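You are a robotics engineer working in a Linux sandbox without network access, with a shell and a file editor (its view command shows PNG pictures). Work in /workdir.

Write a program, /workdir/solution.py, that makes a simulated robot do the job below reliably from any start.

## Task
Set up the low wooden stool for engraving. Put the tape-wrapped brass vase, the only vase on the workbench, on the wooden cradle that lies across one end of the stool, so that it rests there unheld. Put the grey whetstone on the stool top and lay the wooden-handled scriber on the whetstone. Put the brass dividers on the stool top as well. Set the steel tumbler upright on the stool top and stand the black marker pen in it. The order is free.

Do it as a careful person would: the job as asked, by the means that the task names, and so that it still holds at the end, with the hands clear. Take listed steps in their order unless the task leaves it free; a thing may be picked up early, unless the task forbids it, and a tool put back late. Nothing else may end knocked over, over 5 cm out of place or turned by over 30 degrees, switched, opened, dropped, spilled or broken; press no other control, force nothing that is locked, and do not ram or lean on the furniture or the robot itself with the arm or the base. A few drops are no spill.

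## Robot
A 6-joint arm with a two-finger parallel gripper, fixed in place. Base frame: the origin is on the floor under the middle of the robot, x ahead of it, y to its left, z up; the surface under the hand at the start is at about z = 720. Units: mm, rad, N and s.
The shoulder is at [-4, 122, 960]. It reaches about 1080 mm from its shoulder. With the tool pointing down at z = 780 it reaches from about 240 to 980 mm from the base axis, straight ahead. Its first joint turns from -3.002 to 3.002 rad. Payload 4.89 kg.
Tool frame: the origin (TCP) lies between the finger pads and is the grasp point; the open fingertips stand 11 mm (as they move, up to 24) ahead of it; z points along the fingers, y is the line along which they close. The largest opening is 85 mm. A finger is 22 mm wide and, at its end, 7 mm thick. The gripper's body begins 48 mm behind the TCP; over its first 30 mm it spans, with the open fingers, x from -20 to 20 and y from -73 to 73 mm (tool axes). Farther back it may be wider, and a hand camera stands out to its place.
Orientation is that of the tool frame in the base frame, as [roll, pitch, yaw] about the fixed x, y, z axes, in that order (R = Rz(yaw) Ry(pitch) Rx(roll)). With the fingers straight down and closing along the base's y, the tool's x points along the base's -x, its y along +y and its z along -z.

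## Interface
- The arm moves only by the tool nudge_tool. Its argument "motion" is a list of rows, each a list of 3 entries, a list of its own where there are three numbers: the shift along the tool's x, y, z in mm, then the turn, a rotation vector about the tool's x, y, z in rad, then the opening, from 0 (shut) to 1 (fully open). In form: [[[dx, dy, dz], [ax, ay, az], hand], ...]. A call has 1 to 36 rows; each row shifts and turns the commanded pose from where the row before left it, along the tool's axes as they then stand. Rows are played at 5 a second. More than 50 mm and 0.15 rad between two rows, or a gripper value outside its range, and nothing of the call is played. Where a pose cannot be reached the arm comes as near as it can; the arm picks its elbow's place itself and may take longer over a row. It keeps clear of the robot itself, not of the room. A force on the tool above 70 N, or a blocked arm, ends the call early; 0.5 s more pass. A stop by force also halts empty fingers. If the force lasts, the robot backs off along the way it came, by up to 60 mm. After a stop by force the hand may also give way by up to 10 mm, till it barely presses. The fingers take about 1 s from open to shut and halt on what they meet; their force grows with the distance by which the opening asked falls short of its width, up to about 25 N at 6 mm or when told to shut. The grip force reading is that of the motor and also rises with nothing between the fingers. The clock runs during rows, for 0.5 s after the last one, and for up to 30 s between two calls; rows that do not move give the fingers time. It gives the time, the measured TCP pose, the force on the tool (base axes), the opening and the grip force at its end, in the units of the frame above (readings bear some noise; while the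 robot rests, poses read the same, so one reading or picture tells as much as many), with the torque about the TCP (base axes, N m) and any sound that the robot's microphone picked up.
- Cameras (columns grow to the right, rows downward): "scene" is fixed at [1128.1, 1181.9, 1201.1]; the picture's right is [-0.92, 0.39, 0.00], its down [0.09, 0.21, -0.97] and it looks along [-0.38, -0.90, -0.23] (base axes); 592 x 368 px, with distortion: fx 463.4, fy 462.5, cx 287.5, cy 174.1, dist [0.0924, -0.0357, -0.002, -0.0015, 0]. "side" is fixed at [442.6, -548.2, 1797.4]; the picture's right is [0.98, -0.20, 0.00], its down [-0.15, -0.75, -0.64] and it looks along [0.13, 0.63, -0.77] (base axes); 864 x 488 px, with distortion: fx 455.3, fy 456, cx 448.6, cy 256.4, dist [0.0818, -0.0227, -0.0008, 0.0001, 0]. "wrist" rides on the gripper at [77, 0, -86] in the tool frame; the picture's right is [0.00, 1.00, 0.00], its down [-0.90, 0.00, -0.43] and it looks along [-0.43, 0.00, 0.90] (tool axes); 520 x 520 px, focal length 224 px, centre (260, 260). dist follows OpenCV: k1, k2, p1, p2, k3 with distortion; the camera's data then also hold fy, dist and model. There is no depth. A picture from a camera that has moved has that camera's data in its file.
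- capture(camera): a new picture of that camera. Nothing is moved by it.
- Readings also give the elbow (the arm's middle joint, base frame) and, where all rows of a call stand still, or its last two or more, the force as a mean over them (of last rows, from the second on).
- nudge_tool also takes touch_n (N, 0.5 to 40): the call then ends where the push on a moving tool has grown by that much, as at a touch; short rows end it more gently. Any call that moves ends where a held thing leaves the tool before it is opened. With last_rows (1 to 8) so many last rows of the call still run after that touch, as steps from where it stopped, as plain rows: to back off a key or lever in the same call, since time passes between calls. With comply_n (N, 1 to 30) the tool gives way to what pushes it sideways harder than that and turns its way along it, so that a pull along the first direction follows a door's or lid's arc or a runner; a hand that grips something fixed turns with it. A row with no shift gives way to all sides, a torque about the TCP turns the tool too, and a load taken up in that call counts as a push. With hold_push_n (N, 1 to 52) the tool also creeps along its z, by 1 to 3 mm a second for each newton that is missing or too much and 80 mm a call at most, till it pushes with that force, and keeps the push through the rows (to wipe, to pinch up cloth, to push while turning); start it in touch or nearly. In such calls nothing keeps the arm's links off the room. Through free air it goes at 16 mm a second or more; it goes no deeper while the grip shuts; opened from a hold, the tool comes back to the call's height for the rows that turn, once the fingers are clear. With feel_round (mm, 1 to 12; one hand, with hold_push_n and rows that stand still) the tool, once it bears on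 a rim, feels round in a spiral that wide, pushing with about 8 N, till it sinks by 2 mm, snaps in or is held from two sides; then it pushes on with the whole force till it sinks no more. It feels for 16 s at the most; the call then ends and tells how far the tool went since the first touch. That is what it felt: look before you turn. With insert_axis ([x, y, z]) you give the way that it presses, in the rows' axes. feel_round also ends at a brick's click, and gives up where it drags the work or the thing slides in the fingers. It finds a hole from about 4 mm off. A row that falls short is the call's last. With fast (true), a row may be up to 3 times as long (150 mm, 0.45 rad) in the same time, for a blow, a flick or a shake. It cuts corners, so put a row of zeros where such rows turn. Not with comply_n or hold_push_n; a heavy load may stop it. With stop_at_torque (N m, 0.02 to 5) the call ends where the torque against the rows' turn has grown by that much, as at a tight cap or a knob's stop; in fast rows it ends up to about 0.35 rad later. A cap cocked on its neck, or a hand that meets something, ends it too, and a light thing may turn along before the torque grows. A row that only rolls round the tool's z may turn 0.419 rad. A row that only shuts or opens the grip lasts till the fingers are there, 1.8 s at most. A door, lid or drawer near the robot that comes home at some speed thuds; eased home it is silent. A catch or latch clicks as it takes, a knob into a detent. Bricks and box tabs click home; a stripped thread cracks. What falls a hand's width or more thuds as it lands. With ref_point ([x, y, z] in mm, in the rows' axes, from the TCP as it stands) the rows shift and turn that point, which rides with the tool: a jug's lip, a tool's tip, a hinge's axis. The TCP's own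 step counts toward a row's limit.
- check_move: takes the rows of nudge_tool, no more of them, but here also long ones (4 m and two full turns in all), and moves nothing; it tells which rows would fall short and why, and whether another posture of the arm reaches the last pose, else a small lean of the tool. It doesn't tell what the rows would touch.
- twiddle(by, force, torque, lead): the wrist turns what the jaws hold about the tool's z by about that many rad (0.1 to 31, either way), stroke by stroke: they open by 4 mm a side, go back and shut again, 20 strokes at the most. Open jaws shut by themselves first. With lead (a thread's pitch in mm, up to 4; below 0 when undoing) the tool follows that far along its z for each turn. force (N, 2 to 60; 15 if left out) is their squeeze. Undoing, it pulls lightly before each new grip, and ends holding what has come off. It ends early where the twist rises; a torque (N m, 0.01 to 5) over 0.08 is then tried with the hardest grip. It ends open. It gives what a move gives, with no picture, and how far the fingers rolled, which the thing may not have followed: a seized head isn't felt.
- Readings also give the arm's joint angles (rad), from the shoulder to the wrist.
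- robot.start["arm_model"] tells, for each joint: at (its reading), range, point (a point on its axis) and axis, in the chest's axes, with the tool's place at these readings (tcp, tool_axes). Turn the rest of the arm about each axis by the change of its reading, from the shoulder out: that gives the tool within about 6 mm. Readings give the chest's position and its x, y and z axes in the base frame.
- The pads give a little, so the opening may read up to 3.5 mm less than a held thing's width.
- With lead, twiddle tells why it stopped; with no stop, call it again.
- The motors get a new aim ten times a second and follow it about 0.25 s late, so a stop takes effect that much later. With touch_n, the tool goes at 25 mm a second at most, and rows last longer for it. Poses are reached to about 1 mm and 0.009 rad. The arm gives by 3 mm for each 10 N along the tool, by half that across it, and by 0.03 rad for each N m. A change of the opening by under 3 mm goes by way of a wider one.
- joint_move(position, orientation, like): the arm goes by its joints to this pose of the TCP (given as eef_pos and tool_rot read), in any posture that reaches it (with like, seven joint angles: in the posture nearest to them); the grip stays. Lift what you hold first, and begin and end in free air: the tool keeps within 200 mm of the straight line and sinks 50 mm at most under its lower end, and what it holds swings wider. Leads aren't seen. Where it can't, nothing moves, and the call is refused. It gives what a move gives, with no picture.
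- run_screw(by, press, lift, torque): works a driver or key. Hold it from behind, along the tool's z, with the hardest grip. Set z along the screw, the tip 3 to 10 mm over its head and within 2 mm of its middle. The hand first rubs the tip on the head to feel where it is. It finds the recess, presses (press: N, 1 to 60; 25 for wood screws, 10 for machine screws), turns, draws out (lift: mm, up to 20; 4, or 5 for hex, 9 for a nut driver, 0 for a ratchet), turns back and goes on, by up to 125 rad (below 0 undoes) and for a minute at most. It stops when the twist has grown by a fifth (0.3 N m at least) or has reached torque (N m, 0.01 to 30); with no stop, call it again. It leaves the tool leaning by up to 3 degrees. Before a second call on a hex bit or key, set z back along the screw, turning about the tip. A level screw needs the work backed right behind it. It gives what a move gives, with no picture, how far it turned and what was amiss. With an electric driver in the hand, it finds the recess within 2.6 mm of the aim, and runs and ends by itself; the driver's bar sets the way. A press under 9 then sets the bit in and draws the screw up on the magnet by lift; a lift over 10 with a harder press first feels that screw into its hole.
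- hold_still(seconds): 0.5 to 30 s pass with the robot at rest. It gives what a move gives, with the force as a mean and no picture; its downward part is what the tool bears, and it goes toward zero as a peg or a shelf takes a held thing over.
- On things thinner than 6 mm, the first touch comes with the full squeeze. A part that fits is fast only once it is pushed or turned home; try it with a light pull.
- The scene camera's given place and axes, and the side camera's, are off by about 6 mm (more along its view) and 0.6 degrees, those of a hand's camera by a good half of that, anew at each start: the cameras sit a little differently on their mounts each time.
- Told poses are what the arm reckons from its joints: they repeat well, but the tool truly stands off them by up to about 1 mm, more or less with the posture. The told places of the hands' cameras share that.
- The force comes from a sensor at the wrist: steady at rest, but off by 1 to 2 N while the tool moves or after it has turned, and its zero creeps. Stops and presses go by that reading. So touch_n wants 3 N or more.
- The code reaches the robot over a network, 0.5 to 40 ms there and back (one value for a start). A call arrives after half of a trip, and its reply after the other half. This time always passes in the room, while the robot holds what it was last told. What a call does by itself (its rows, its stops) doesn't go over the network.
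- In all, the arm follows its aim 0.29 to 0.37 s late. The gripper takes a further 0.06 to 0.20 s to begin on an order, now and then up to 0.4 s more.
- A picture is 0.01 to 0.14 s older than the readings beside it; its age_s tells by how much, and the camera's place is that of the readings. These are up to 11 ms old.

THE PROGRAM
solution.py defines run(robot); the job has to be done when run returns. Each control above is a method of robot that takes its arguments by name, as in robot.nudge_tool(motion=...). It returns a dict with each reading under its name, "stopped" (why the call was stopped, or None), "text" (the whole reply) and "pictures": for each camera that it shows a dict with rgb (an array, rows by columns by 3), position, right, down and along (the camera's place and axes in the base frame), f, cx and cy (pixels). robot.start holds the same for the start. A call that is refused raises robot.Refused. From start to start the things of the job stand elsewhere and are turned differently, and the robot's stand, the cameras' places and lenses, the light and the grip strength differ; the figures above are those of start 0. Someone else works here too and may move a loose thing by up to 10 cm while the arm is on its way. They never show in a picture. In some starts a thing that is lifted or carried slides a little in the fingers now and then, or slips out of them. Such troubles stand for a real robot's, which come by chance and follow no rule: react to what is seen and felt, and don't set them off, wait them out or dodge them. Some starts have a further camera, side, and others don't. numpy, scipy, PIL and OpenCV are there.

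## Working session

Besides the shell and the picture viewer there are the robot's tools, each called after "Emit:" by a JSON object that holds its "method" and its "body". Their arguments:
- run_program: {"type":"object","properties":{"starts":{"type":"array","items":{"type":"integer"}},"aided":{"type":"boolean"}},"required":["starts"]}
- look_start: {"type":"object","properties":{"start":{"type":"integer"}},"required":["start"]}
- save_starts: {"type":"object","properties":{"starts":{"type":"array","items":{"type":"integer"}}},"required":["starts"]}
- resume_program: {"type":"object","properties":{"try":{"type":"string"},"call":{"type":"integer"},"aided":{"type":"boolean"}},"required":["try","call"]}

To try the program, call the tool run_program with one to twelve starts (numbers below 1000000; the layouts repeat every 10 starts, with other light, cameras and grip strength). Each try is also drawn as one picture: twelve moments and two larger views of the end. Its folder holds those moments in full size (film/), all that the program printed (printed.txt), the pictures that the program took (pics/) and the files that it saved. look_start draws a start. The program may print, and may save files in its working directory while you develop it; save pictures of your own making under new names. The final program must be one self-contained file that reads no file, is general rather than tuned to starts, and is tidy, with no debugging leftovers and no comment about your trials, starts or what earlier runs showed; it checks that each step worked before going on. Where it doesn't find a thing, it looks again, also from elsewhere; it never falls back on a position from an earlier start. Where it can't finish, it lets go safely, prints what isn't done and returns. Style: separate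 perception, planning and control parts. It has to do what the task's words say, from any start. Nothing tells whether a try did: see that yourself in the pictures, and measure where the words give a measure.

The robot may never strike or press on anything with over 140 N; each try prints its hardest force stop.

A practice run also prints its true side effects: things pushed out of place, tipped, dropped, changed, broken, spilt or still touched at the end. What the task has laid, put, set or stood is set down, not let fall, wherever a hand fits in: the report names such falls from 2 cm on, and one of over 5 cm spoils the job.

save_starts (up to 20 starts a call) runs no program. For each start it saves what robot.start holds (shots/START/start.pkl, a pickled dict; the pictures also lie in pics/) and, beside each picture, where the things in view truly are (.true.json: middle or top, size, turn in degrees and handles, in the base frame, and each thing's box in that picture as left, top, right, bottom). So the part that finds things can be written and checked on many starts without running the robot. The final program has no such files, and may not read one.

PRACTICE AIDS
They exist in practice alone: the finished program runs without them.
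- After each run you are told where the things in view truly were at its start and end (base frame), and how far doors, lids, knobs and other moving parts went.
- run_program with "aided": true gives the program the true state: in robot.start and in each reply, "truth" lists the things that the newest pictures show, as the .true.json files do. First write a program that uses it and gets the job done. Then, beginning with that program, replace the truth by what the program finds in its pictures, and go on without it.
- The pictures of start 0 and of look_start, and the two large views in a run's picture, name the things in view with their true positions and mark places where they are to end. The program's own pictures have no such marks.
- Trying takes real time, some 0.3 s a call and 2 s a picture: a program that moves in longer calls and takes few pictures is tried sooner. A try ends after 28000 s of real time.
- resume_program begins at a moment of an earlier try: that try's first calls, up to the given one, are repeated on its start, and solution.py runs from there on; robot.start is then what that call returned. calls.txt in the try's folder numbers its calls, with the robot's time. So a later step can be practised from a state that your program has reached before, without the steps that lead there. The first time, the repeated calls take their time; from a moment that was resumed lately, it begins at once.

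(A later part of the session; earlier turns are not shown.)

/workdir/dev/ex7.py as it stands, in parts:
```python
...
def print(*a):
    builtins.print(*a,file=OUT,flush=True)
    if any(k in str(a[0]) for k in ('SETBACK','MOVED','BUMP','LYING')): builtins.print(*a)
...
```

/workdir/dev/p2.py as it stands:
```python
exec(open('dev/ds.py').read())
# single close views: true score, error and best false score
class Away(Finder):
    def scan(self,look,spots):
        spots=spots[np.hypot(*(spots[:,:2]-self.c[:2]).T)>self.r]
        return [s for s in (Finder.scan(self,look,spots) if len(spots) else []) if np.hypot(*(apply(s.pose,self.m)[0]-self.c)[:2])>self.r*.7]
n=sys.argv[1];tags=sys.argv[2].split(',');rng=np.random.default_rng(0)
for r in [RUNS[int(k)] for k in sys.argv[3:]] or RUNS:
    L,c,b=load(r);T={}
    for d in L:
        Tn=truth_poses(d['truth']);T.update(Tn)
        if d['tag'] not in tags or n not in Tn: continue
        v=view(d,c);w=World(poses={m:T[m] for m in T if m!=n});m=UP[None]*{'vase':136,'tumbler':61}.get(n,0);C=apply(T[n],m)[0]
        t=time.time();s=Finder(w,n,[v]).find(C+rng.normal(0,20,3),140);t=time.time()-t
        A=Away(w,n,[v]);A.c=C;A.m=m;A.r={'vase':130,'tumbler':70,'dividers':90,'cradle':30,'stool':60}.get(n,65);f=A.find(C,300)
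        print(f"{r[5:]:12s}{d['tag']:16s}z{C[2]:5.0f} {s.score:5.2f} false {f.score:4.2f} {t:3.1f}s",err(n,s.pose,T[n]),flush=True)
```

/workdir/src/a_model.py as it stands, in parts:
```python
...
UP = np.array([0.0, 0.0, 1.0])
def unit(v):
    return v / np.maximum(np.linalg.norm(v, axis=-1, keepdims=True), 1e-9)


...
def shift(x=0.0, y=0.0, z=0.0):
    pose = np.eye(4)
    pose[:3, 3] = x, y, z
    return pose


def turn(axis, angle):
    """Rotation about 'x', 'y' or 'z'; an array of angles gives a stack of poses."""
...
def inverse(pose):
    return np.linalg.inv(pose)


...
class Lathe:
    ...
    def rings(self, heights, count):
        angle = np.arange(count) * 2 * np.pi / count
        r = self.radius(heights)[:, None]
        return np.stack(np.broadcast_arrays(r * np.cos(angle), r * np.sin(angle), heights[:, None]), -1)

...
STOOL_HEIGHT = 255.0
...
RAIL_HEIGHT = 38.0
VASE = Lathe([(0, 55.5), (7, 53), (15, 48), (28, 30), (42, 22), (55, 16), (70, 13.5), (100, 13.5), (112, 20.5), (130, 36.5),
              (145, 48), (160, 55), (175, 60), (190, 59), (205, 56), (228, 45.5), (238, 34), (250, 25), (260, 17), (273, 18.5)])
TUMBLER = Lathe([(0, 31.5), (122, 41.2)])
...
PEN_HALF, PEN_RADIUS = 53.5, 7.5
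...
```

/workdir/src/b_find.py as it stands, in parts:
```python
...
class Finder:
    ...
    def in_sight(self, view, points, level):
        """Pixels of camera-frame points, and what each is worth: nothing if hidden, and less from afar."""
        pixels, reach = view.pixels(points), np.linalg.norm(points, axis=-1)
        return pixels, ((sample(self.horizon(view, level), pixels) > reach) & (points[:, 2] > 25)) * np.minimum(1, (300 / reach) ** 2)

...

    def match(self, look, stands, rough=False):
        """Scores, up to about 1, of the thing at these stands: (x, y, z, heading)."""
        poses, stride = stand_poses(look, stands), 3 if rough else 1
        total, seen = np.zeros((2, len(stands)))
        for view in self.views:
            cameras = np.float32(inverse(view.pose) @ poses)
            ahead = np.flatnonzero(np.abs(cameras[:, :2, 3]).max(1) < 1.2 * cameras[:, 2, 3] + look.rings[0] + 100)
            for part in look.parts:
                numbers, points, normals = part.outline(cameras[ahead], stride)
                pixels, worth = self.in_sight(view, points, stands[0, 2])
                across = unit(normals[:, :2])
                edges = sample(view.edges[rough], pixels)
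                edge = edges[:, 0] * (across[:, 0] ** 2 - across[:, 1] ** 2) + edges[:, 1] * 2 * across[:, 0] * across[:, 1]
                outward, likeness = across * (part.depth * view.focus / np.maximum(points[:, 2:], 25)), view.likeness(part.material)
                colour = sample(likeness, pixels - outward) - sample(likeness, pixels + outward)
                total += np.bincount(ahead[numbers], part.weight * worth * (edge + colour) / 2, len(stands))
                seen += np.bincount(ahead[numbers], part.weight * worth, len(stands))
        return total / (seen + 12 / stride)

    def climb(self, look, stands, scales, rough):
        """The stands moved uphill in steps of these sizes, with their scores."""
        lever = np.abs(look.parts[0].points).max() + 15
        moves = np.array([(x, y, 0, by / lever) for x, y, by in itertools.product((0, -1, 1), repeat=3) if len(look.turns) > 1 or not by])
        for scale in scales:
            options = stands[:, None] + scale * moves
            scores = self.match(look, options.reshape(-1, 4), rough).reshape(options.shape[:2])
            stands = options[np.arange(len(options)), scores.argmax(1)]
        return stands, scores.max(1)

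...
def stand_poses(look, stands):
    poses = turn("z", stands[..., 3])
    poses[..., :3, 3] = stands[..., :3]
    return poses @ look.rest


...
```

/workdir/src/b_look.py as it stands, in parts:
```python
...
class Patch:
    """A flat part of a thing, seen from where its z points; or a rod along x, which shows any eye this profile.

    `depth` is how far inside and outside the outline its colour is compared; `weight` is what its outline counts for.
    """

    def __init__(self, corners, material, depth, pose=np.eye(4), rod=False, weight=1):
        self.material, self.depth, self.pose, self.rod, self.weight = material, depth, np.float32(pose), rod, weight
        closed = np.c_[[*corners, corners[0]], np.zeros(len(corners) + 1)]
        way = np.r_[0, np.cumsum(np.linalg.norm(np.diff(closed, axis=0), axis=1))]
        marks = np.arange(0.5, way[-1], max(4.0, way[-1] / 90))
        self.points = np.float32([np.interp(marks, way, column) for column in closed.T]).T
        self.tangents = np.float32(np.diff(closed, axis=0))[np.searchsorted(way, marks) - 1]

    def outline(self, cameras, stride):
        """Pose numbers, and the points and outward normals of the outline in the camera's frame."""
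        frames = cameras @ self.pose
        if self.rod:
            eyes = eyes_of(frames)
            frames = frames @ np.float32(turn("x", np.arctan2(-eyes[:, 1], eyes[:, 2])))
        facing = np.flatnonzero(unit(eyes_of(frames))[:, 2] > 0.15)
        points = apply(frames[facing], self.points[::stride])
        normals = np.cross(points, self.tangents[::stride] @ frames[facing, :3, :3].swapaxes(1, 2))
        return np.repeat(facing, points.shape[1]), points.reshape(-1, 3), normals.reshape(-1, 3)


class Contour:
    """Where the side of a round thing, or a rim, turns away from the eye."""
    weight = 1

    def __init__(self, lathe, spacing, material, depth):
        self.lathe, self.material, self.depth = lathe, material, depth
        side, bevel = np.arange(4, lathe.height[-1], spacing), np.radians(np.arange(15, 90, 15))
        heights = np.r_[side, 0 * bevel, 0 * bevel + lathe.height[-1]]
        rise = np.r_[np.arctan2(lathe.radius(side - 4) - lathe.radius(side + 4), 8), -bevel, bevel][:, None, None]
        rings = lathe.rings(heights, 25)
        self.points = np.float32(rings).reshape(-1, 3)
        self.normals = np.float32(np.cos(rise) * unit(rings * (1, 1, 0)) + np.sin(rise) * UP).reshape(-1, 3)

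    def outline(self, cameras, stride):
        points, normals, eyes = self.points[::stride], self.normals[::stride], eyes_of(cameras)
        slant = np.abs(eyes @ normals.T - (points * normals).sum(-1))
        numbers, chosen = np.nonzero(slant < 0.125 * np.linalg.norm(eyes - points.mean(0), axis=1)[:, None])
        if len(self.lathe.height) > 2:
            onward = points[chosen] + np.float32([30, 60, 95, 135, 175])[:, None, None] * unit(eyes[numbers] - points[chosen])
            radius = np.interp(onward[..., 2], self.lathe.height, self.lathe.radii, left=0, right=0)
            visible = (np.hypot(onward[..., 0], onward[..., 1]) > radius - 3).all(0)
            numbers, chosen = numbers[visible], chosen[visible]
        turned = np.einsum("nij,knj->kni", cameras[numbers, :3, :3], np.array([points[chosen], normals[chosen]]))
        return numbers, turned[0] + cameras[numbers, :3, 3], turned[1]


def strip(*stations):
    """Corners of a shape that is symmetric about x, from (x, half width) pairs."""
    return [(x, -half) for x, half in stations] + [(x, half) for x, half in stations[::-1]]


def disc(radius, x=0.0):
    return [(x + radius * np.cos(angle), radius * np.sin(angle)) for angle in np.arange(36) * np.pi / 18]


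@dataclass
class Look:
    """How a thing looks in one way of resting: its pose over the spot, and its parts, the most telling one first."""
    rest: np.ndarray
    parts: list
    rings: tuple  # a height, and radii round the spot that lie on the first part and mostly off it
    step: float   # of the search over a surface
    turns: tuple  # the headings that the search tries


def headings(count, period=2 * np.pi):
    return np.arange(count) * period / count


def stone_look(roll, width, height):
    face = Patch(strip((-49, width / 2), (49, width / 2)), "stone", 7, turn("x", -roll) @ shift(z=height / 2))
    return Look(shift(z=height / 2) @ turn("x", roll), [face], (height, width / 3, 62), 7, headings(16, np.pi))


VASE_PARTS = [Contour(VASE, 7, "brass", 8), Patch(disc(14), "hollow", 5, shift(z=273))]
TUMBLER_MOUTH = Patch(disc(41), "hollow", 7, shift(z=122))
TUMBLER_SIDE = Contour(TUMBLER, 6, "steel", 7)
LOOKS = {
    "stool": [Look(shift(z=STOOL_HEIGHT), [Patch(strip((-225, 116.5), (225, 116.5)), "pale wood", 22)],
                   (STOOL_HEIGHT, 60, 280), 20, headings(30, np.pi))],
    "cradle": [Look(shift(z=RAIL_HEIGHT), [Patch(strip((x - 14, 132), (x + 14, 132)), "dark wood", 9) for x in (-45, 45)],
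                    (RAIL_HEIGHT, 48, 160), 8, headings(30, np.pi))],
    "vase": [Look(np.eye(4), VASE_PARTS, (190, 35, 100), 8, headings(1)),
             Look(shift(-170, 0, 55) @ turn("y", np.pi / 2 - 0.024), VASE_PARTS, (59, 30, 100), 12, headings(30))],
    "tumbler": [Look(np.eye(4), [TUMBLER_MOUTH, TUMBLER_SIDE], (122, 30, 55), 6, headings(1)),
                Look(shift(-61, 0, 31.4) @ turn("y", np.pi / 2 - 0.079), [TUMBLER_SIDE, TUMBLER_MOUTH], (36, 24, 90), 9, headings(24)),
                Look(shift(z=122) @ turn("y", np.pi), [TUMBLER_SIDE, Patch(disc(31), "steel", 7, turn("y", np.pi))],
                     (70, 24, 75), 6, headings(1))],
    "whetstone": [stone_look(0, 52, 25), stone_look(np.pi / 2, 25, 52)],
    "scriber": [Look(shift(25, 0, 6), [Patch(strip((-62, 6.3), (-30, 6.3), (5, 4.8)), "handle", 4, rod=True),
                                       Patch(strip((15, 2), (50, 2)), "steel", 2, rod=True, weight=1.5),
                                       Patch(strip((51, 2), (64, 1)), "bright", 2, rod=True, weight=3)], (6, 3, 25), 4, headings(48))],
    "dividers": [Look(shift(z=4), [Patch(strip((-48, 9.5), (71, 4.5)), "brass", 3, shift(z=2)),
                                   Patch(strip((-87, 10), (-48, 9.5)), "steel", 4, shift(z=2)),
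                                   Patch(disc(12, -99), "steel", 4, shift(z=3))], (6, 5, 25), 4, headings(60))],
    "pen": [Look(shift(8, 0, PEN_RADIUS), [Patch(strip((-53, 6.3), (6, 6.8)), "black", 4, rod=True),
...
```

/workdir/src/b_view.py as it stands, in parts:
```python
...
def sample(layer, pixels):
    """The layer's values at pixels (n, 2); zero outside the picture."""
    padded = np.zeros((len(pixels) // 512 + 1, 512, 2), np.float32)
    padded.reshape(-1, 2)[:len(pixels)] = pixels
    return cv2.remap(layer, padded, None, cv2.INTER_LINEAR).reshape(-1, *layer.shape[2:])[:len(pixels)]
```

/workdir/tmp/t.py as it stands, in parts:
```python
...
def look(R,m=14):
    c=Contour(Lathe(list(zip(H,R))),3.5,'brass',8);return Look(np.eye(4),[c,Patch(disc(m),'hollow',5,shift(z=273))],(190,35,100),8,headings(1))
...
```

View /workdir/tmp/scriber.png

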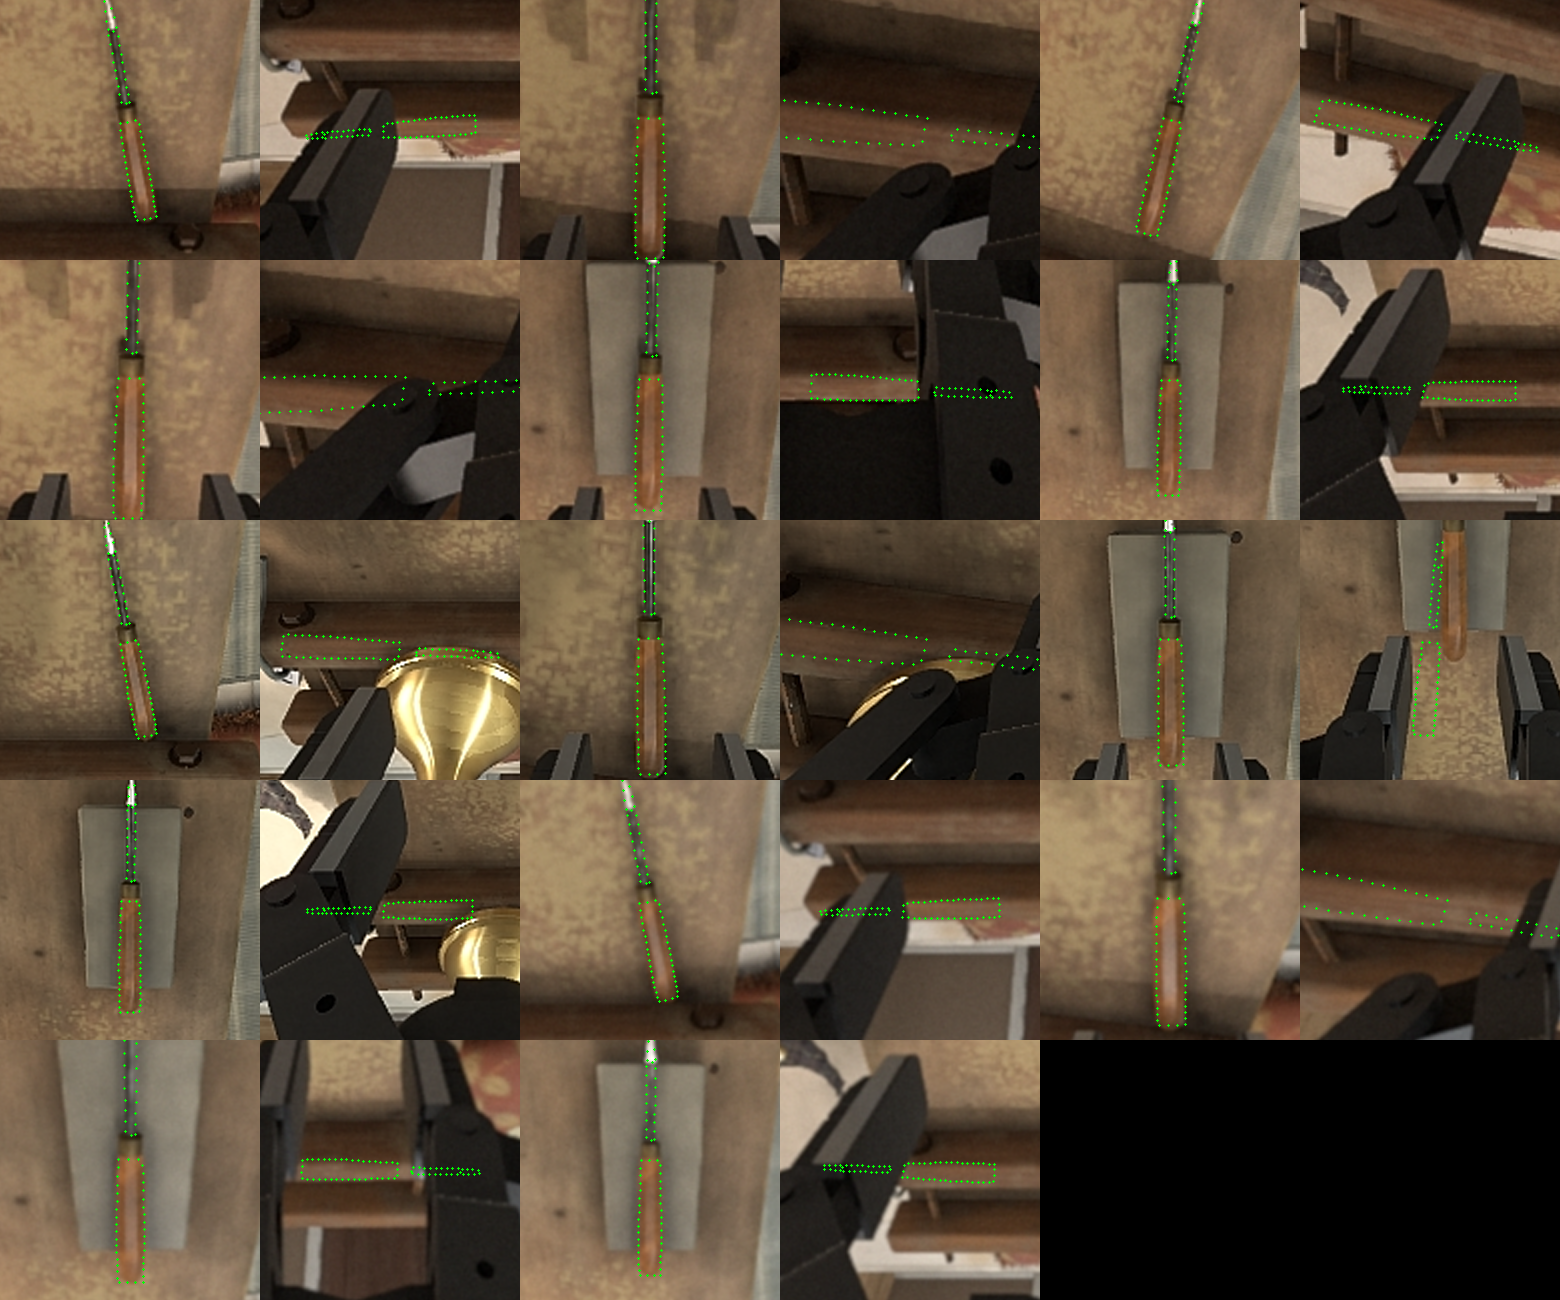

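```bash
cd /workdir && python - <<'E'
s=open('src/b_find.py').read()
a=s.index('    def match(');b=s.index('    def climb(')
s=s[:a]+'''    def match(self, look, stands, rough=False):
        """Scores, up to about 1, of the thing at these stands: (x, y, z, heading). A part that no view shows earns nothing."""
        poses, stride = stand_poses(look, stands), 3 if rough else 1
        total, seen = np.zeros((2, len(look.parts), len(stands)))
        for view in self.views:
            cameras = np.float32(inverse(view.pose) @ poses)
            ahead = np.flatnonzero(np.abs(cameras[:, :2, 3]).max(1) < 1.2 * cameras[:, 2, 3] + look.rings[0] + 100)
            for k, part in enumerate(look.parts):
                numbers, points, normals = part.outline(cameras[ahead], stride)
                pixels, worth = self.in_sight(view, points, stands[0, 2])
                across = unit(normals[:, :2])
                edges = sample(view.edges[rough], pixels)
                edge = edges[:, 0] * (across[:, 0] ** 2 - across[:, 1] ** 2) + edges[:, 1] * 2 * across[:, 0] * across[:, 1]
                outward, likeness = across * (part.depth * view.focus / np.maximum(points[:, 2:], 25)), view.likeness(part.material)
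                colour = sample(likeness, pixels - outward) - sample(likeness, pixels + outward)
                total[k] += np.bincount(ahead[numbers], worth * (edge + colour) / 2, len(stands))
                seen[k] += np.bincount(ahead[numbers], worth, len(stands))
        doubt = np.array([0.15 * part.length / stride for part in look.parts])
        return np.average(total / (seen + doubt[:, None]), 0, look.weights)

'''+s[b:]
open('src/b_find.py','w').write(s)
s=open('src/b_look.py').read()
s=s.replace('''compared; `weight` is what its outline counts for.''','compared.').replace(', rod=False, weight=1):',', rod=False):').replace('self.rod, self.weight = material, depth, np.float32(pose), rod, weight','self.rod = material, depth, np.float32(pose), rod').replace('    weight = 1\n','')
s=s.replace('''        self.tangents = np.float32(np.diff(closed, axis=0))[np.searchsorted(way, marks) - 1]
''','''        self.tangents = np.float32(np.diff(closed, axis=0))[np.searchsorted(way, marks) - 1]
        self.length = len(marks)
''')
s=s.replace('''np.sin(rise) * UP).reshape(-1, 3)
''','''np.sin(rise) * UP).reshape(-1, 3)
        self.length = 2 * len(heights)
''')
a=s.index('@dataclass\nclass Look')
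s=s[:a]+'''@dataclass
class Look:
    """How a thing looks in one way of resting."""
    rest: np.ndarray  # its pose over the spot
    parts: list       # the most telling one first
    weights: tuple    # what each part counts for
    rings: tuple      # a height, and radii round the spot that lie on the first part and mostly off it
    step: float       # of the search over a surface
    turns: tuple      # the headings that the search tries


def headings(count, period=2 * np.pi):
    return np.arange(count) * period / count


def stone_look(roll, width, height):
    face = Patch(strip((-49, width / 2), (49, width / 2)), "stone", 7, turn("x", -roll) @ shift(z=height / 2))
    return Look(shift(z=height / 2) @ turn("x", roll), [face], (1,), (height, width / 3, 62), 7, headings(16, np.pi))


STOOL_TOP = Patch(strip((-225, 116.5), (225, 116.5)), "pale wood", 22)
RAILS = [Patch(strip((x - 14, 132), (x + 14, 132)), "dark wood", 9) for x in (-45, 45)]
VASE_PARTS = [Contour(VASE, 7, "brass", 8), Patch(disc(14), "hollow", 5, shift(z=273))]
TUMBLER_SIDE = Contour(TUMBLER, 6, "steel", 7)
TUMBLER_MOUTH = Patch(disc(41), "hollow", 7, shift(z=122))
TUMBLER_FOOT = Patch(disc(31), "steel", 7, turn("y", np.pi))
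SCRIBER_PARTS = [Patch(strip((-62, 6.3), (-30, 6.3), (5, 4.8)), "handle", 4, rod=True),
                 Patch(strip((15, 2), (50, 2)), "steel", 2, rod=True), Patch(strip((51, 2), (64, 1)), "bright", 2, rod=True)]
DIVIDERS_PARTS = [Patch(strip((-48, 9.5), (71, 4.5)), "brass", 3, shift(z=2)),
                  Patch(strip((-87, 10), (-48, 9.5)), "steel", 4, shift(z=2)), Patch(disc(12, -99), "steel", 4, shift(z=3))]
PEN_PARTS = [Patch(strip((-53, 6.3), (6, 6.8)), "black", 4, rod=True), Patch(strip((6, 7), (17, 7)), "gilt", 4, rod=True),
             Patch(strip((17, 7.3), (54, 7)), "black", 4, rod=True)]
LOOKS = {
    "stool": [Look(shift(z=STOOL_HEIGHT), [STOOL_TOP], (1,), (STOOL_HEIGHT, 60, 280), 20, headings(30, np.pi))],
    "cradle": [Look(shift(z=RAIL_HEIGHT), RAILS, (1, 1), (RAIL_HEIGHT, 48, 160), 8, headings(30, np.pi))],
    "vase": [Look(np.eye(4), VASE_PARTS, (4, 1), (190, 35, 100), 8, headings(1)),
             Look(shift(-170, 0, 55) @ turn("y", np.pi / 2 - 0.024), VASE_PARTS, (4, 1), (59, 30, 100), 12, headings(30))],
    "tumbler": [Look(np.eye(4), [TUMBLER_MOUTH, TUMBLER_SIDE], (1, 1), (122, 30, 55), 6, headings(1)),
                Look(shift(-61, 0, 31.4) @ turn("y", np.pi / 2 - 0.079), [TUMBLER_SIDE, TUMBLER_MOUTH], (6, 1), (36, 24, 90), 9, headings(24)),
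                Look(shift(z=122) @ turn("y", np.pi), [TUMBLER_SIDE, TUMBLER_FOOT], (2, 1), (70, 24, 75), 6, headings(1))],
    "whetstone": [stone_look(0, 52, 25), stone_look(np.pi / 2, 25, 52)],
    "scriber": [Look(shift(25, 0, 6), SCRIBER_PARTS, (2, 1, 1), (6, 3, 25), 4, headings(48))],
    "dividers": [Look(shift(z=4), DIVIDERS_PARTS, (2, 1, 1), (6, 5, 25), 4, headings(60))],
    "pen": [Look(shift(8, 0, PEN_RADIUS), PEN_PARTS, (3, 2, 2), (PEN_RADIUS, 3, 25), 4, headings(36))],
}

'''
open('src/b_look.py','w').write(s)
E
cat > dev/p2sum.py <<'E'
import sys,collections,numpy as np,re
D=collections.defaultdict(list)
for f in sys.argv[1:]:
  for l in open(f):
    m=re.match(r'(\S+)\s+(\w+ \w+)\s*z\s*(\d+)\s+([\d.-]+) false ([\d.-]+)',l)
    if not m: print(l.rstrip());continue
    if '!!!' in l or 'none' in l: print(l.rstrip())
    else: D[m[2]].append((float(m[4]),float(m[5])))
for k,v in D.items():
    v=np.array(v);print(f'{k:18s} n={len(v):2d} true {np.sort(v[:,0])[:3]} med {np.median(v[:,0]):.2f} false {np.sort(v[:,1])[::-1][:3]}')
E
export OMP_NUM_THREADS=1 OPENBLAS_NUM_THREADS=1
t(){ python dev/p2.py $1 "$1 view,$1 ready,$1 after$2" > tmp/o_$1.txt 2>&1; }
(t scriber; t whetstone ",scriber over"; t pen) & (t dividers; t tumbler ",pen over,tumbler final"; t vase); wait; python dev/p2sum.py tmp/o_*.txt
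```

```text
012_start1  pen after       z  728  0.56 false 0.32 0.2s -15.6   0.1  -0.5  179.8 !!!
012_start1  pen after       z  728  0.62 false 0.31 0.2s -15.2   0.3  -0.5 -179.7 !!!
012_start7  pen after       z  757  0.19 false 0.19 0.2s   4.4 -64.1 -24.5 -113.3 !!!
012_start7  pen after       z  757  0.38 false 0.17 0.2s -14.6 -11.6 -29.5 -113.3 !!!
015_start3  pen after       z 1025  0.16 false 0.15 0.2s -23.1 -128.0  -4.5  -77.8 !!!
015_start3  pen after       z 1025  0.18 false 0.16 0.2s  63.5  -1.9 -42.5  121.1 !!!
015_start6  pen after       z 1025  0.16 false 0.26 0.1s -34.3 -142.4 -40.0  -81.7 !!!
015_start6  pen after       z 1025  0.16 false 0.20 0.2s -61.8  84.3 -42.5  -44.5 !!!
016_start10 pen after       z 1025  0.13 false 0.18 0.1s -43.7 -107.9 -40.0 -162.9 !!!
016_start10 pen after       z 1025  0.18 false 0.19 0.1s -43.9 -47.7 -37.5  -88.7 !!!
016_start12 pen after       z 1025  0.17 false 0.20 0.1s 127.9  45.0 -42.5   51.0 !!!
016_start12 pen after       z 1025  0.19 false 0.18 0.2s  84.6 -35.8 -42.5  140.5 !!!
016_start14 pen after       z 1025  0.17 false 0.14 0.1s 128.4  57.9 -42.5   52.8 !!!
016_start14 pen after       z 1025  0.12 false 0.18 0.1s -12.1 109.3 -40.0  -40.7 !!!
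016_start9  pen after       z 1025  0.20 false 0.21 0.1s -81.3 -36.5 -42.5  -80.7 !!!
016_start9  pen after       z 1025  0.20 false 0.19 0.1s -84.7 -35.3 -40.0  -77.0 !!!
012_start1  tumbler view    z  757  0.36 false 0.34 0.4s  -0.8   1.0  -0.8   92.4 !!!
012_start1  pen over        z  757  0.37 false 0.35 0.4s -21.8 -23.2  -0.8   70.2 !!!
012_start7  tumbler view    z  758  0.37 false 0.26 0.4s   0.4  -0.5  -1.8   91.5 !!!
012_start7  pen over        z  758  0.45 false 0.31 0.5s   3.2  -2.9   0.7   92.4 !!!
015_start15 tumbler view    z  757  0.36 false 0.29 0.6s  -3.1   6.1   1.7   98.6 !!!
015_start15 tumbler final   z  757  0.42 false 0.45 0.5s  -0.3  -0.1  -0.8  103.5 !!!
015_start3  tumbler after   z 1036  0.33 false 0.54 0.8s  91.0  42.0 -24.8   85.5 !!!
015_start3  tumbler final   z 1036  0.41 false 0.39 0.5s -139.2  73.7 -24.8   85.5 !!!
015_start6  tumbler after   z 1036  0.36 false 0.36 0.6s  85.6  42.9 -22.3   85.5 !!!
015_start8  tumbler view    z  757  0.40 false 0.30 0.3s   2.4  -1.0  -0.8   33.3 !!!
015_start8  tumbler final   z  757  0.41 false 0.33 0.4s   2.4   0.5  -0.8   33.1 !!!
016_start10 tumbler after   z 1036  0.35 false 0.35 0.7s  95.3  50.8 -24.8   85.5 !!!
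016_start12 tumbler after   z 1036  0.34 false 0.34 0.6s  27.7  78.5 -22.3   85.5 !!!
015_start8  whetstone ready z  737  0.62 false 0.62 0.3s 125.5 -73.9   9.0  -13.8 !!!
dividers view      n=11 true [0.38 0.39 0.4 ] med 0.48 false [0.2  0.2  0.18]
dividers ready     n=11 true [0.34 0.44 0.45] med 0.50 false [0.22 0.2  0.18]
dividers after     n=20 true [0.46 0.48 0.48] med 0.61 false [0.3  0.24 0.24]
pen view           n=11 true [0.51 0.53 0.55] med 0.56 false [0.35 0.31 0.24]
pen ready          n= 9 true [0.57 0.58 0.59] med 0.64 false [0.34 0.31 0.27]
scriber view       n=11 true [0.57 0.59 0.6 ] med 0.61 false [0.37 0.36 0.36]
scriber ready      n=11 true [0.56 0.56 0.57] med 0.58 false [0.34 0.33 0.32]
scriber after      n=20 true [0.52 0.53 0.53] med 0.56 false [0.37 0.35 0.35]
tumbler view       n=10 true [0.36 0.47 0.5 ] med 0.53 false [0.36 0.32 0.31]
tumbler ready      n=11 true [0.41 0.42 0.42] med 0.50 false [0.46 0.45 0.44]
tumbler after      n= 8 true [0.35 0.39 0.39] med 0.40 false [0.46 0.4  0.37]
pen over           n= 6 true [0.35 0.36 0.36] med 0.36 false [0.37 0.28 0.26]
tumbler final      n= 5 true [0.37 0.38 0.38] med 0.38 false [0.35 0.35 0.32]
vase view          n=11 true [0.38 0.38 0.38] med 0.40 false [0.21 0.17 0.16]
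vase ready         n= 9 true [0.43 0.46 0.46] med 0.48 false [0.21 0.2  0.18]
vase after         n=16 true [0.43 0.44 0.44] med 0.48 false [0.24 0.23 0.23]
whetstone view     n=13 true [0.46 0.47 0.48] med 0.51 false [0.56 0.42 0.42]
whetstone ready    n=12 true [0.5  0.53 0.53] med 0.58 false [0.46 0.4  0.38]
whetstone after    n=20 true [0.65 0.66 0.7 ] med 0.74 false [0.43 0.43 0.41]
scriber over       n=10 true [0.6  0.62 0.63] med 0.66 false [0.43 0.39 0.39]
```

```bash
cd /workdir && export OMP_NUM_THREADS=1 OPENBLAS_NUM_THREADS=1
python dev/p3.py tumbler "tumbler view,tumbler ready,tumbler after,pen over,tumbler final" 0 2 3 6
```

```text
start1  view   0.54 [ 65 e 0.73 i0.83 o0.00] [ 86 e 0.53 i0.62 o0.28] | 0.25 [ 83 e 0.28 i0.66 o0.28] [  0 e 0.00 i0.00 o0.00] 
start1  ready  0.55 [ 65 e 0.73 i0.77 o0.00] [ 86 e 0.54 i0.72 o0.28] | 0.25 [ 41 e 0.43 i0.28 o0.02] [ 29 e 0.06 i0.05 o0.00] 
start1  view   0.36 [ 82 e 0.56 i0.73 o0.36] [  0 e 0.00 i0.00 o0.00] | 0.34 [ 33 e 0.47 i0.68 o0.18] [ 26 e 0.13 i0.47 o0.29] !!!
start1  over   0.37 [ 50 e 0.28 i0.91 o0.18] [  0 e 0.00 i0.00 o0.00] | 0.35 [ 64 e 0.47 i0.55 o0.12] [ 62 e 0.12 i0.26 o0.11] !!!
start15 view   0.36 [ 65 e 0.79 i0.85 o0.00] [218 e 0.38 i0.28 o0.64] | 0.25 [ 66 e 0.36 i0.63 o0.34] [ 55 e 0.09 i0.00 o0.00] 
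start15 ready  0.41 [ 65 e 0.32 i0.42 o0.01] [ 98 e 0.53 i0.82 o0.26] | 0.44 [108 e 0.42 i0.92 o0.24] [ 45 e 0.13 i0.00 o0.11] 
start15 ready  0.50 [ 65 e 0.60 i0.85 o0.02] [ 76 e 0.50 i0.68 o0.33] | 0.44 [123 e 0.42 i0.91 o0.26] [ 65 e 0.16 i0.00 o0.00] 
start15 view   0.36 [ 83 e 0.33 i0.84 o0.23] [  0 e 0.00 i0.00 o0.00] | 0.29 [ 70 e 0.23 i0.70 o0.20] [ 63 e 0.21 i0.01 o0.00] !!!
start15 final  0.42 [ 78 e 0.59 i0.82 o0.33] [  0 e 0.00 i0.00 o0.00] | 0.45 [ 41 e 0.68 i0.57 o0.00] [ 11 e 0.33 i0.08 o0.00] !!!
start3  view   0.50 [ 65 e 0.78 i0.79 o0.00] [124 e 0.45 i0.62 o0.40] | 0.29 [ 60 e 0.31 i0.84 o0.42] [ 28 e 0.27 i0.00 o0.03] 
start3  ready  0.51 [ 65 e 0.62 i0.74 o0.02] [ 92 e 0.48 i0.71 o0.22] | 0.41 [105 e 0.36 i0.82 o0.18] [ 36 e 0.05 i0.39 o0.14] 
start3  after  0.33 [ 76 e 0.31 i0.60 o0.06] [  0 e 0.00 i0.00 o0.00] | 0.54 [ 43 e 0.61 i0.89 o0.03] [  8 e 0.45 i0.18 o0.01] !!!
start3  after  0.46 [ 65 e 0.66 i0.88 o0.16] [ 25 e 0.63 i0.24 o0.00] | 0.28 [ 18 e 0.30 i0.91 o0.24] [  0 e 0.00 i0.00 o0.00] 
start3  over   0.36 [ 65 e 0.55 i0.88 o0.23] [123 e 0.38 i0.03 o0.01] | 0.28 [ 65 e 0.16 i0.59 o0.13] [ 80 e 0.35 i0.35 o0.04] 
start3  final  0.37 [ 65 e 0.61 i0.95 o0.37] [179 e 0.45 i0.07 o0.05] | 0.39 [ 40 e 0.32 i0.83 o0.05] [  0 e 0.00 i0.00 o0.00] 
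start10 view   0.51 [ 65 e 0.71 i0.87 o0.00] [126 e 0.42 i0.61 o0.32] | 0.36 [ 38 e 0.38 i0.74 o0.09] [  0 e 0.00 i0.00 o0.00] 
start10 ready  0.47 [ 65 e 0.58 i0.63 o0.02] [113 e 0.49 i0.68 o0.26] | 0.45 [121 e 0.44 i0.89 o0.22] [ 65 e 0.13 i0.00 o0.00] 
start10 after  0.34 [122 e 0.35 i0.58 o0.13] [ 65 e 0.14 i0.48 o0.26] | 0.35 [ 65 e 0.54 i0.38 o0.06] [ 22 e 0.18 i0.59 o0.28] !!!
start10 after  0.41 [ 65 e 0.69 i0.77 o0.16] [122 e 0.38 i0.19 o0.00] | 0.37 [ 43 e 0.36 i0.73 o0.06] [  0 e 0.00 i0.00 o0.00] 
start10 over   0.36 [ 65 e 0.55 i0.81 o0.24] [122 e 0.39 i0.14 o0.03] | 0.24 [ 47 e 0.28 i0.46 o0.08] [ 39 e-0.06 i0.25 o0.24] 
start10 final  0.39 [ 65 e 0.66 i0.76 o0.22] [105 e 0.39 i0.16 o0.01] | 0.35 [ 74 e 0.41 i0.55 o0.06] [  0 e 0.00 i0.00 o0.00] 
```

View /workdir/tmp/tumbler.png

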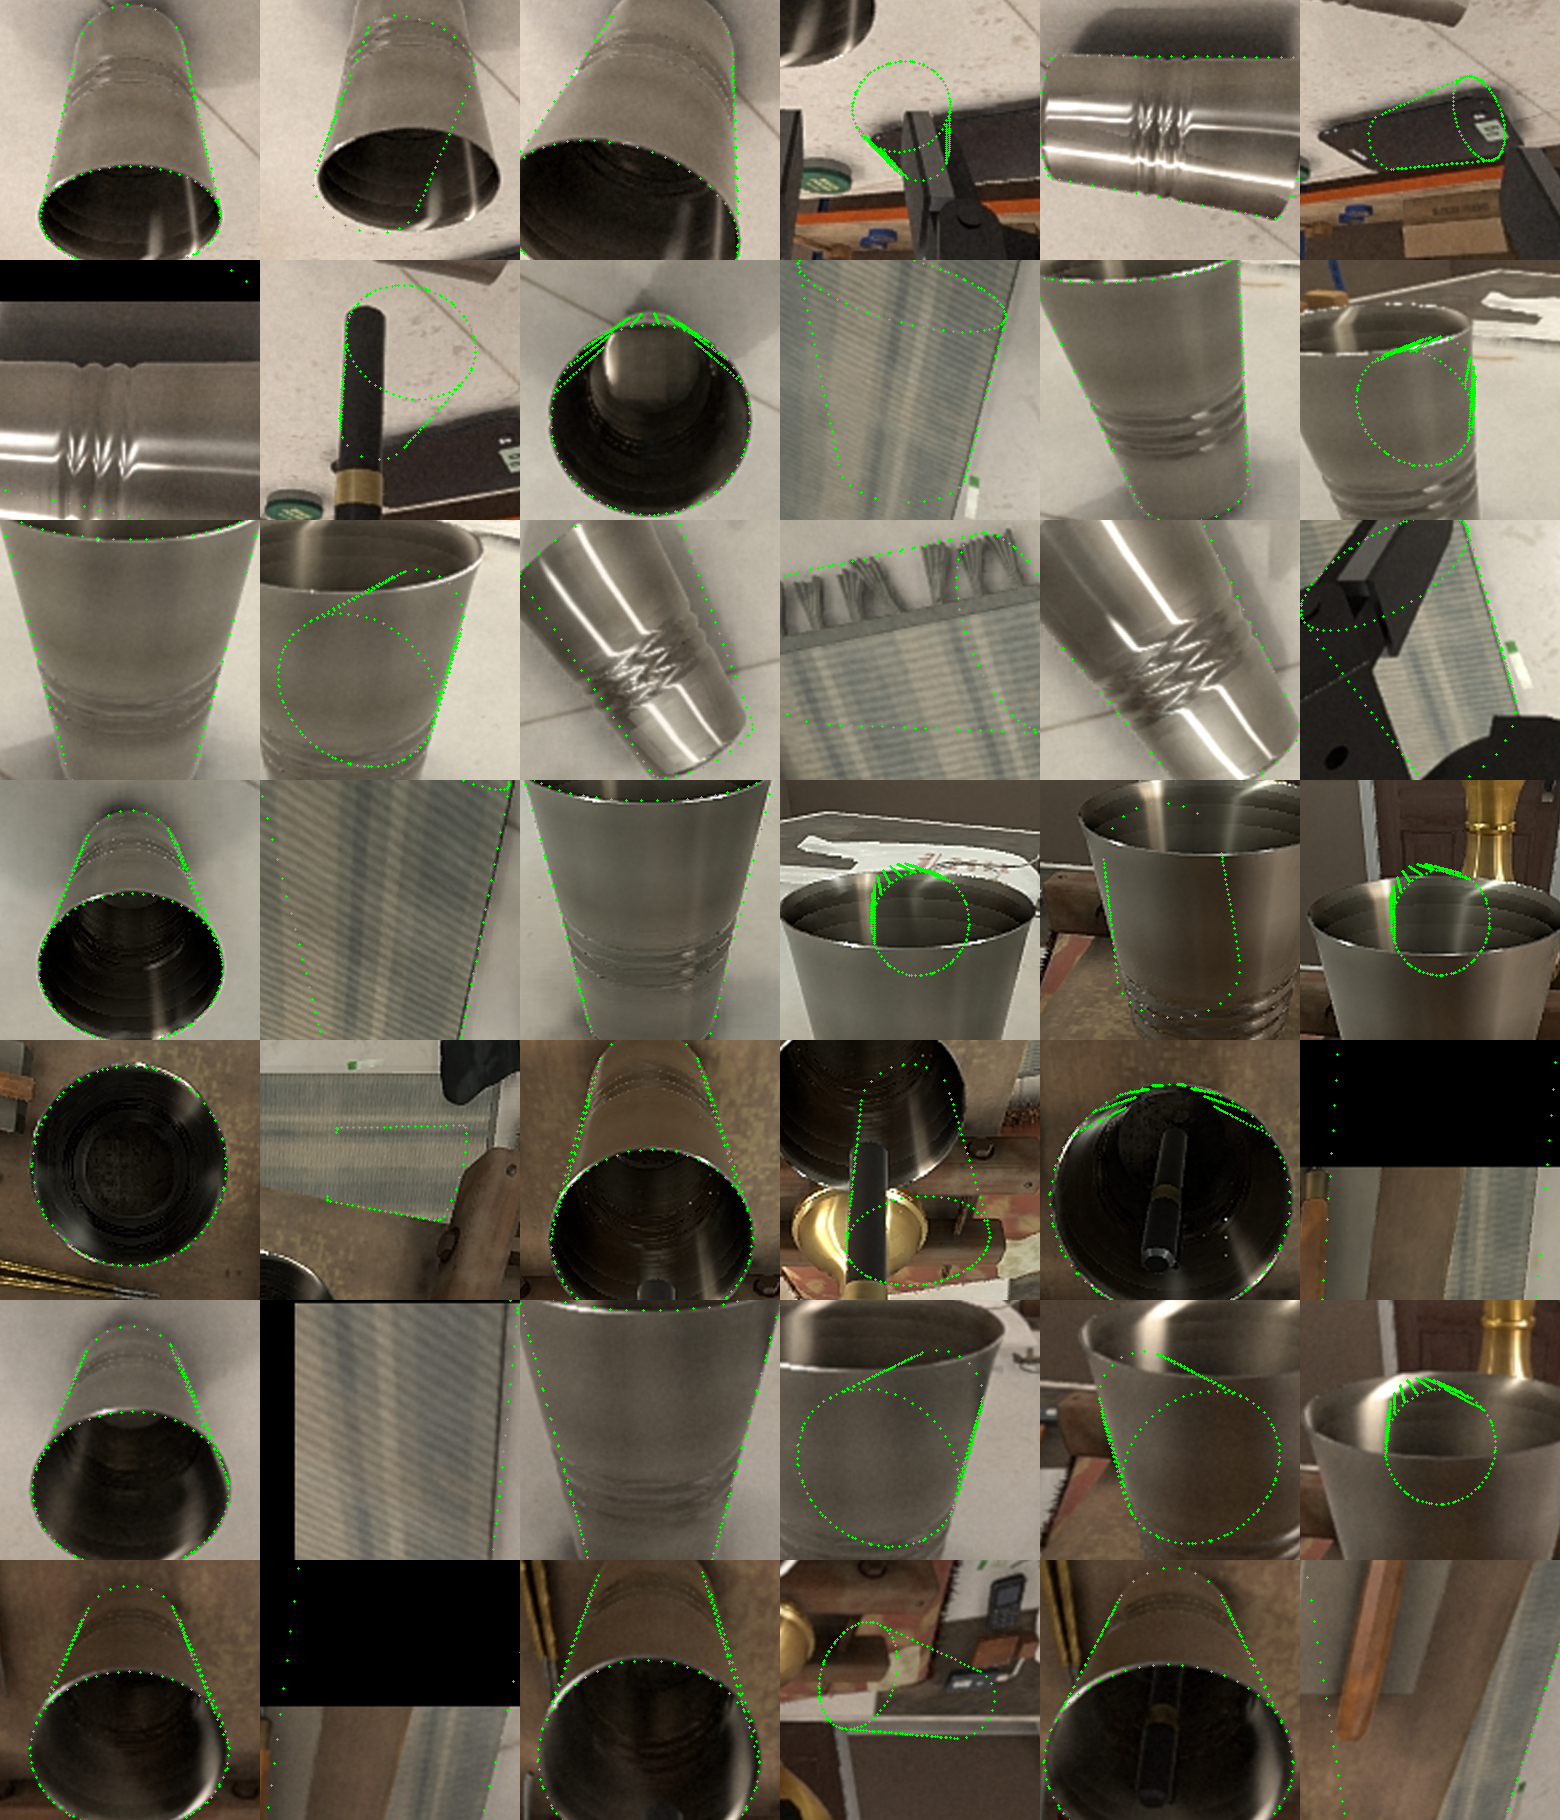

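```bash
cd /workdir && export OMP_NUM_THREADS=1 OPENBLAS_NUM_THREADS=1
python dev/p3.py whetstone "whetstone view,whetstone ready" 0 3 5 7 8; grep -h -i "whet" runs/015_start8/out.txt | head -30
```

```text
start1  view   0.48 [ 75 e 0.47 i0.97 o0.34] | 0.36 [ 46 e 0.40 i0.74 o0.24] 
start1  ready  0.50 [ 75 e 0.49 i0.92 o0.25] | 0.34 [ 57 e 0.34 i0.69 o0.24] 
start3  view   0.59 [ 75 e 0.57 i1.00 o0.20] | 0.35 [ 43 e 0.44 i0.77 o0.37] 
start3  ready  0.63 [ 75 e 0.65 i1.00 o0.21] | 0.26 [ 33 e 0.36 i0.53 o0.19] 
start8  view   0.58 [ 75 e 0.48 i0.99 o0.14] | 0.39 [ 43 e 0.40 i0.84 o0.28] 
start8  ready  0.59 [ 75 e 0.53 i0.98 o0.14] | 0.46 [ 19 e 0.68 i0.67 o0.00] 
start8  view   0.53 [ 75 e 0.56 i0.93 o0.27] | 0.30 [ 42 e 0.17 i0.78 o0.20] 
start8  ready  0.62 [ 32 e 0.71 i0.92 o0.05] | 0.62 [ 32 e 0.72 i0.92 o0.05] !!!
start12 view   0.53 [ 75 e 0.58 i0.97 o0.33] | 0.33 [ 25 e 0.33 i0.68 o0.10] 
start12 ready  0.60 [ 75 e 0.65 i0.95 o0.21] | 0.31 [ 37 e 0.46 i0.70 o0.35] 
start14 view   0.50 [ 75 e 0.55 i1.00 o0.40] | 0.32 [ 62 e 0.34 i0.63 o0.23] 
start14 ready  0.63 [ 75 e 0.64 i0.96 o0.16] | 0.33 [ 35 e 0.56 i0.56 o0.24] 
----- whetstone
 grasp whetstone 0.0 [ 0.  0. -1.] [0.4 0.4 2.4 2.8 1.6 1.7] 0.8
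      whetstone shut [380.0, 261.0, 732.0] -166.0 0 in hand [-0.1  0.3 13.6]
      whetstone up [379.0, 261.0, 782.0] -166.0 0 in hand [ 0.1 -0.1 13.3]
      whetstone after [546.0, 289.0, 737.0] -126.0 0 in hand 
 grasp whetstone 11.200000000000001 [ 0.5  0.  -0.9] [0.5 0.6 2.1 2.9 2.  1.1] 4.8
      whetstone shut [546.0, 289.0, 738.0] -126.0 0 in hand [-1.4  0.  17.6]
      whetstone up [546.0, 289.0, 787.0] -126.0 0 in hand [-0.9 -0.1 18.5]
      whetstone over [691.0, 297.0, 1033.0] -90.0 0 in hand [-0.7  0.5 18.2]
      whetstone down [691.0, 295.0, 987.0] -90.0 0 in hand [-1.  -0.2 18.5]
      whetstone after [691.0, 295.0, 987.0] -90.0 0 in hand 
      whetstone after [691.0, 295.0, 987.0] -90.0 0 in hand 
```

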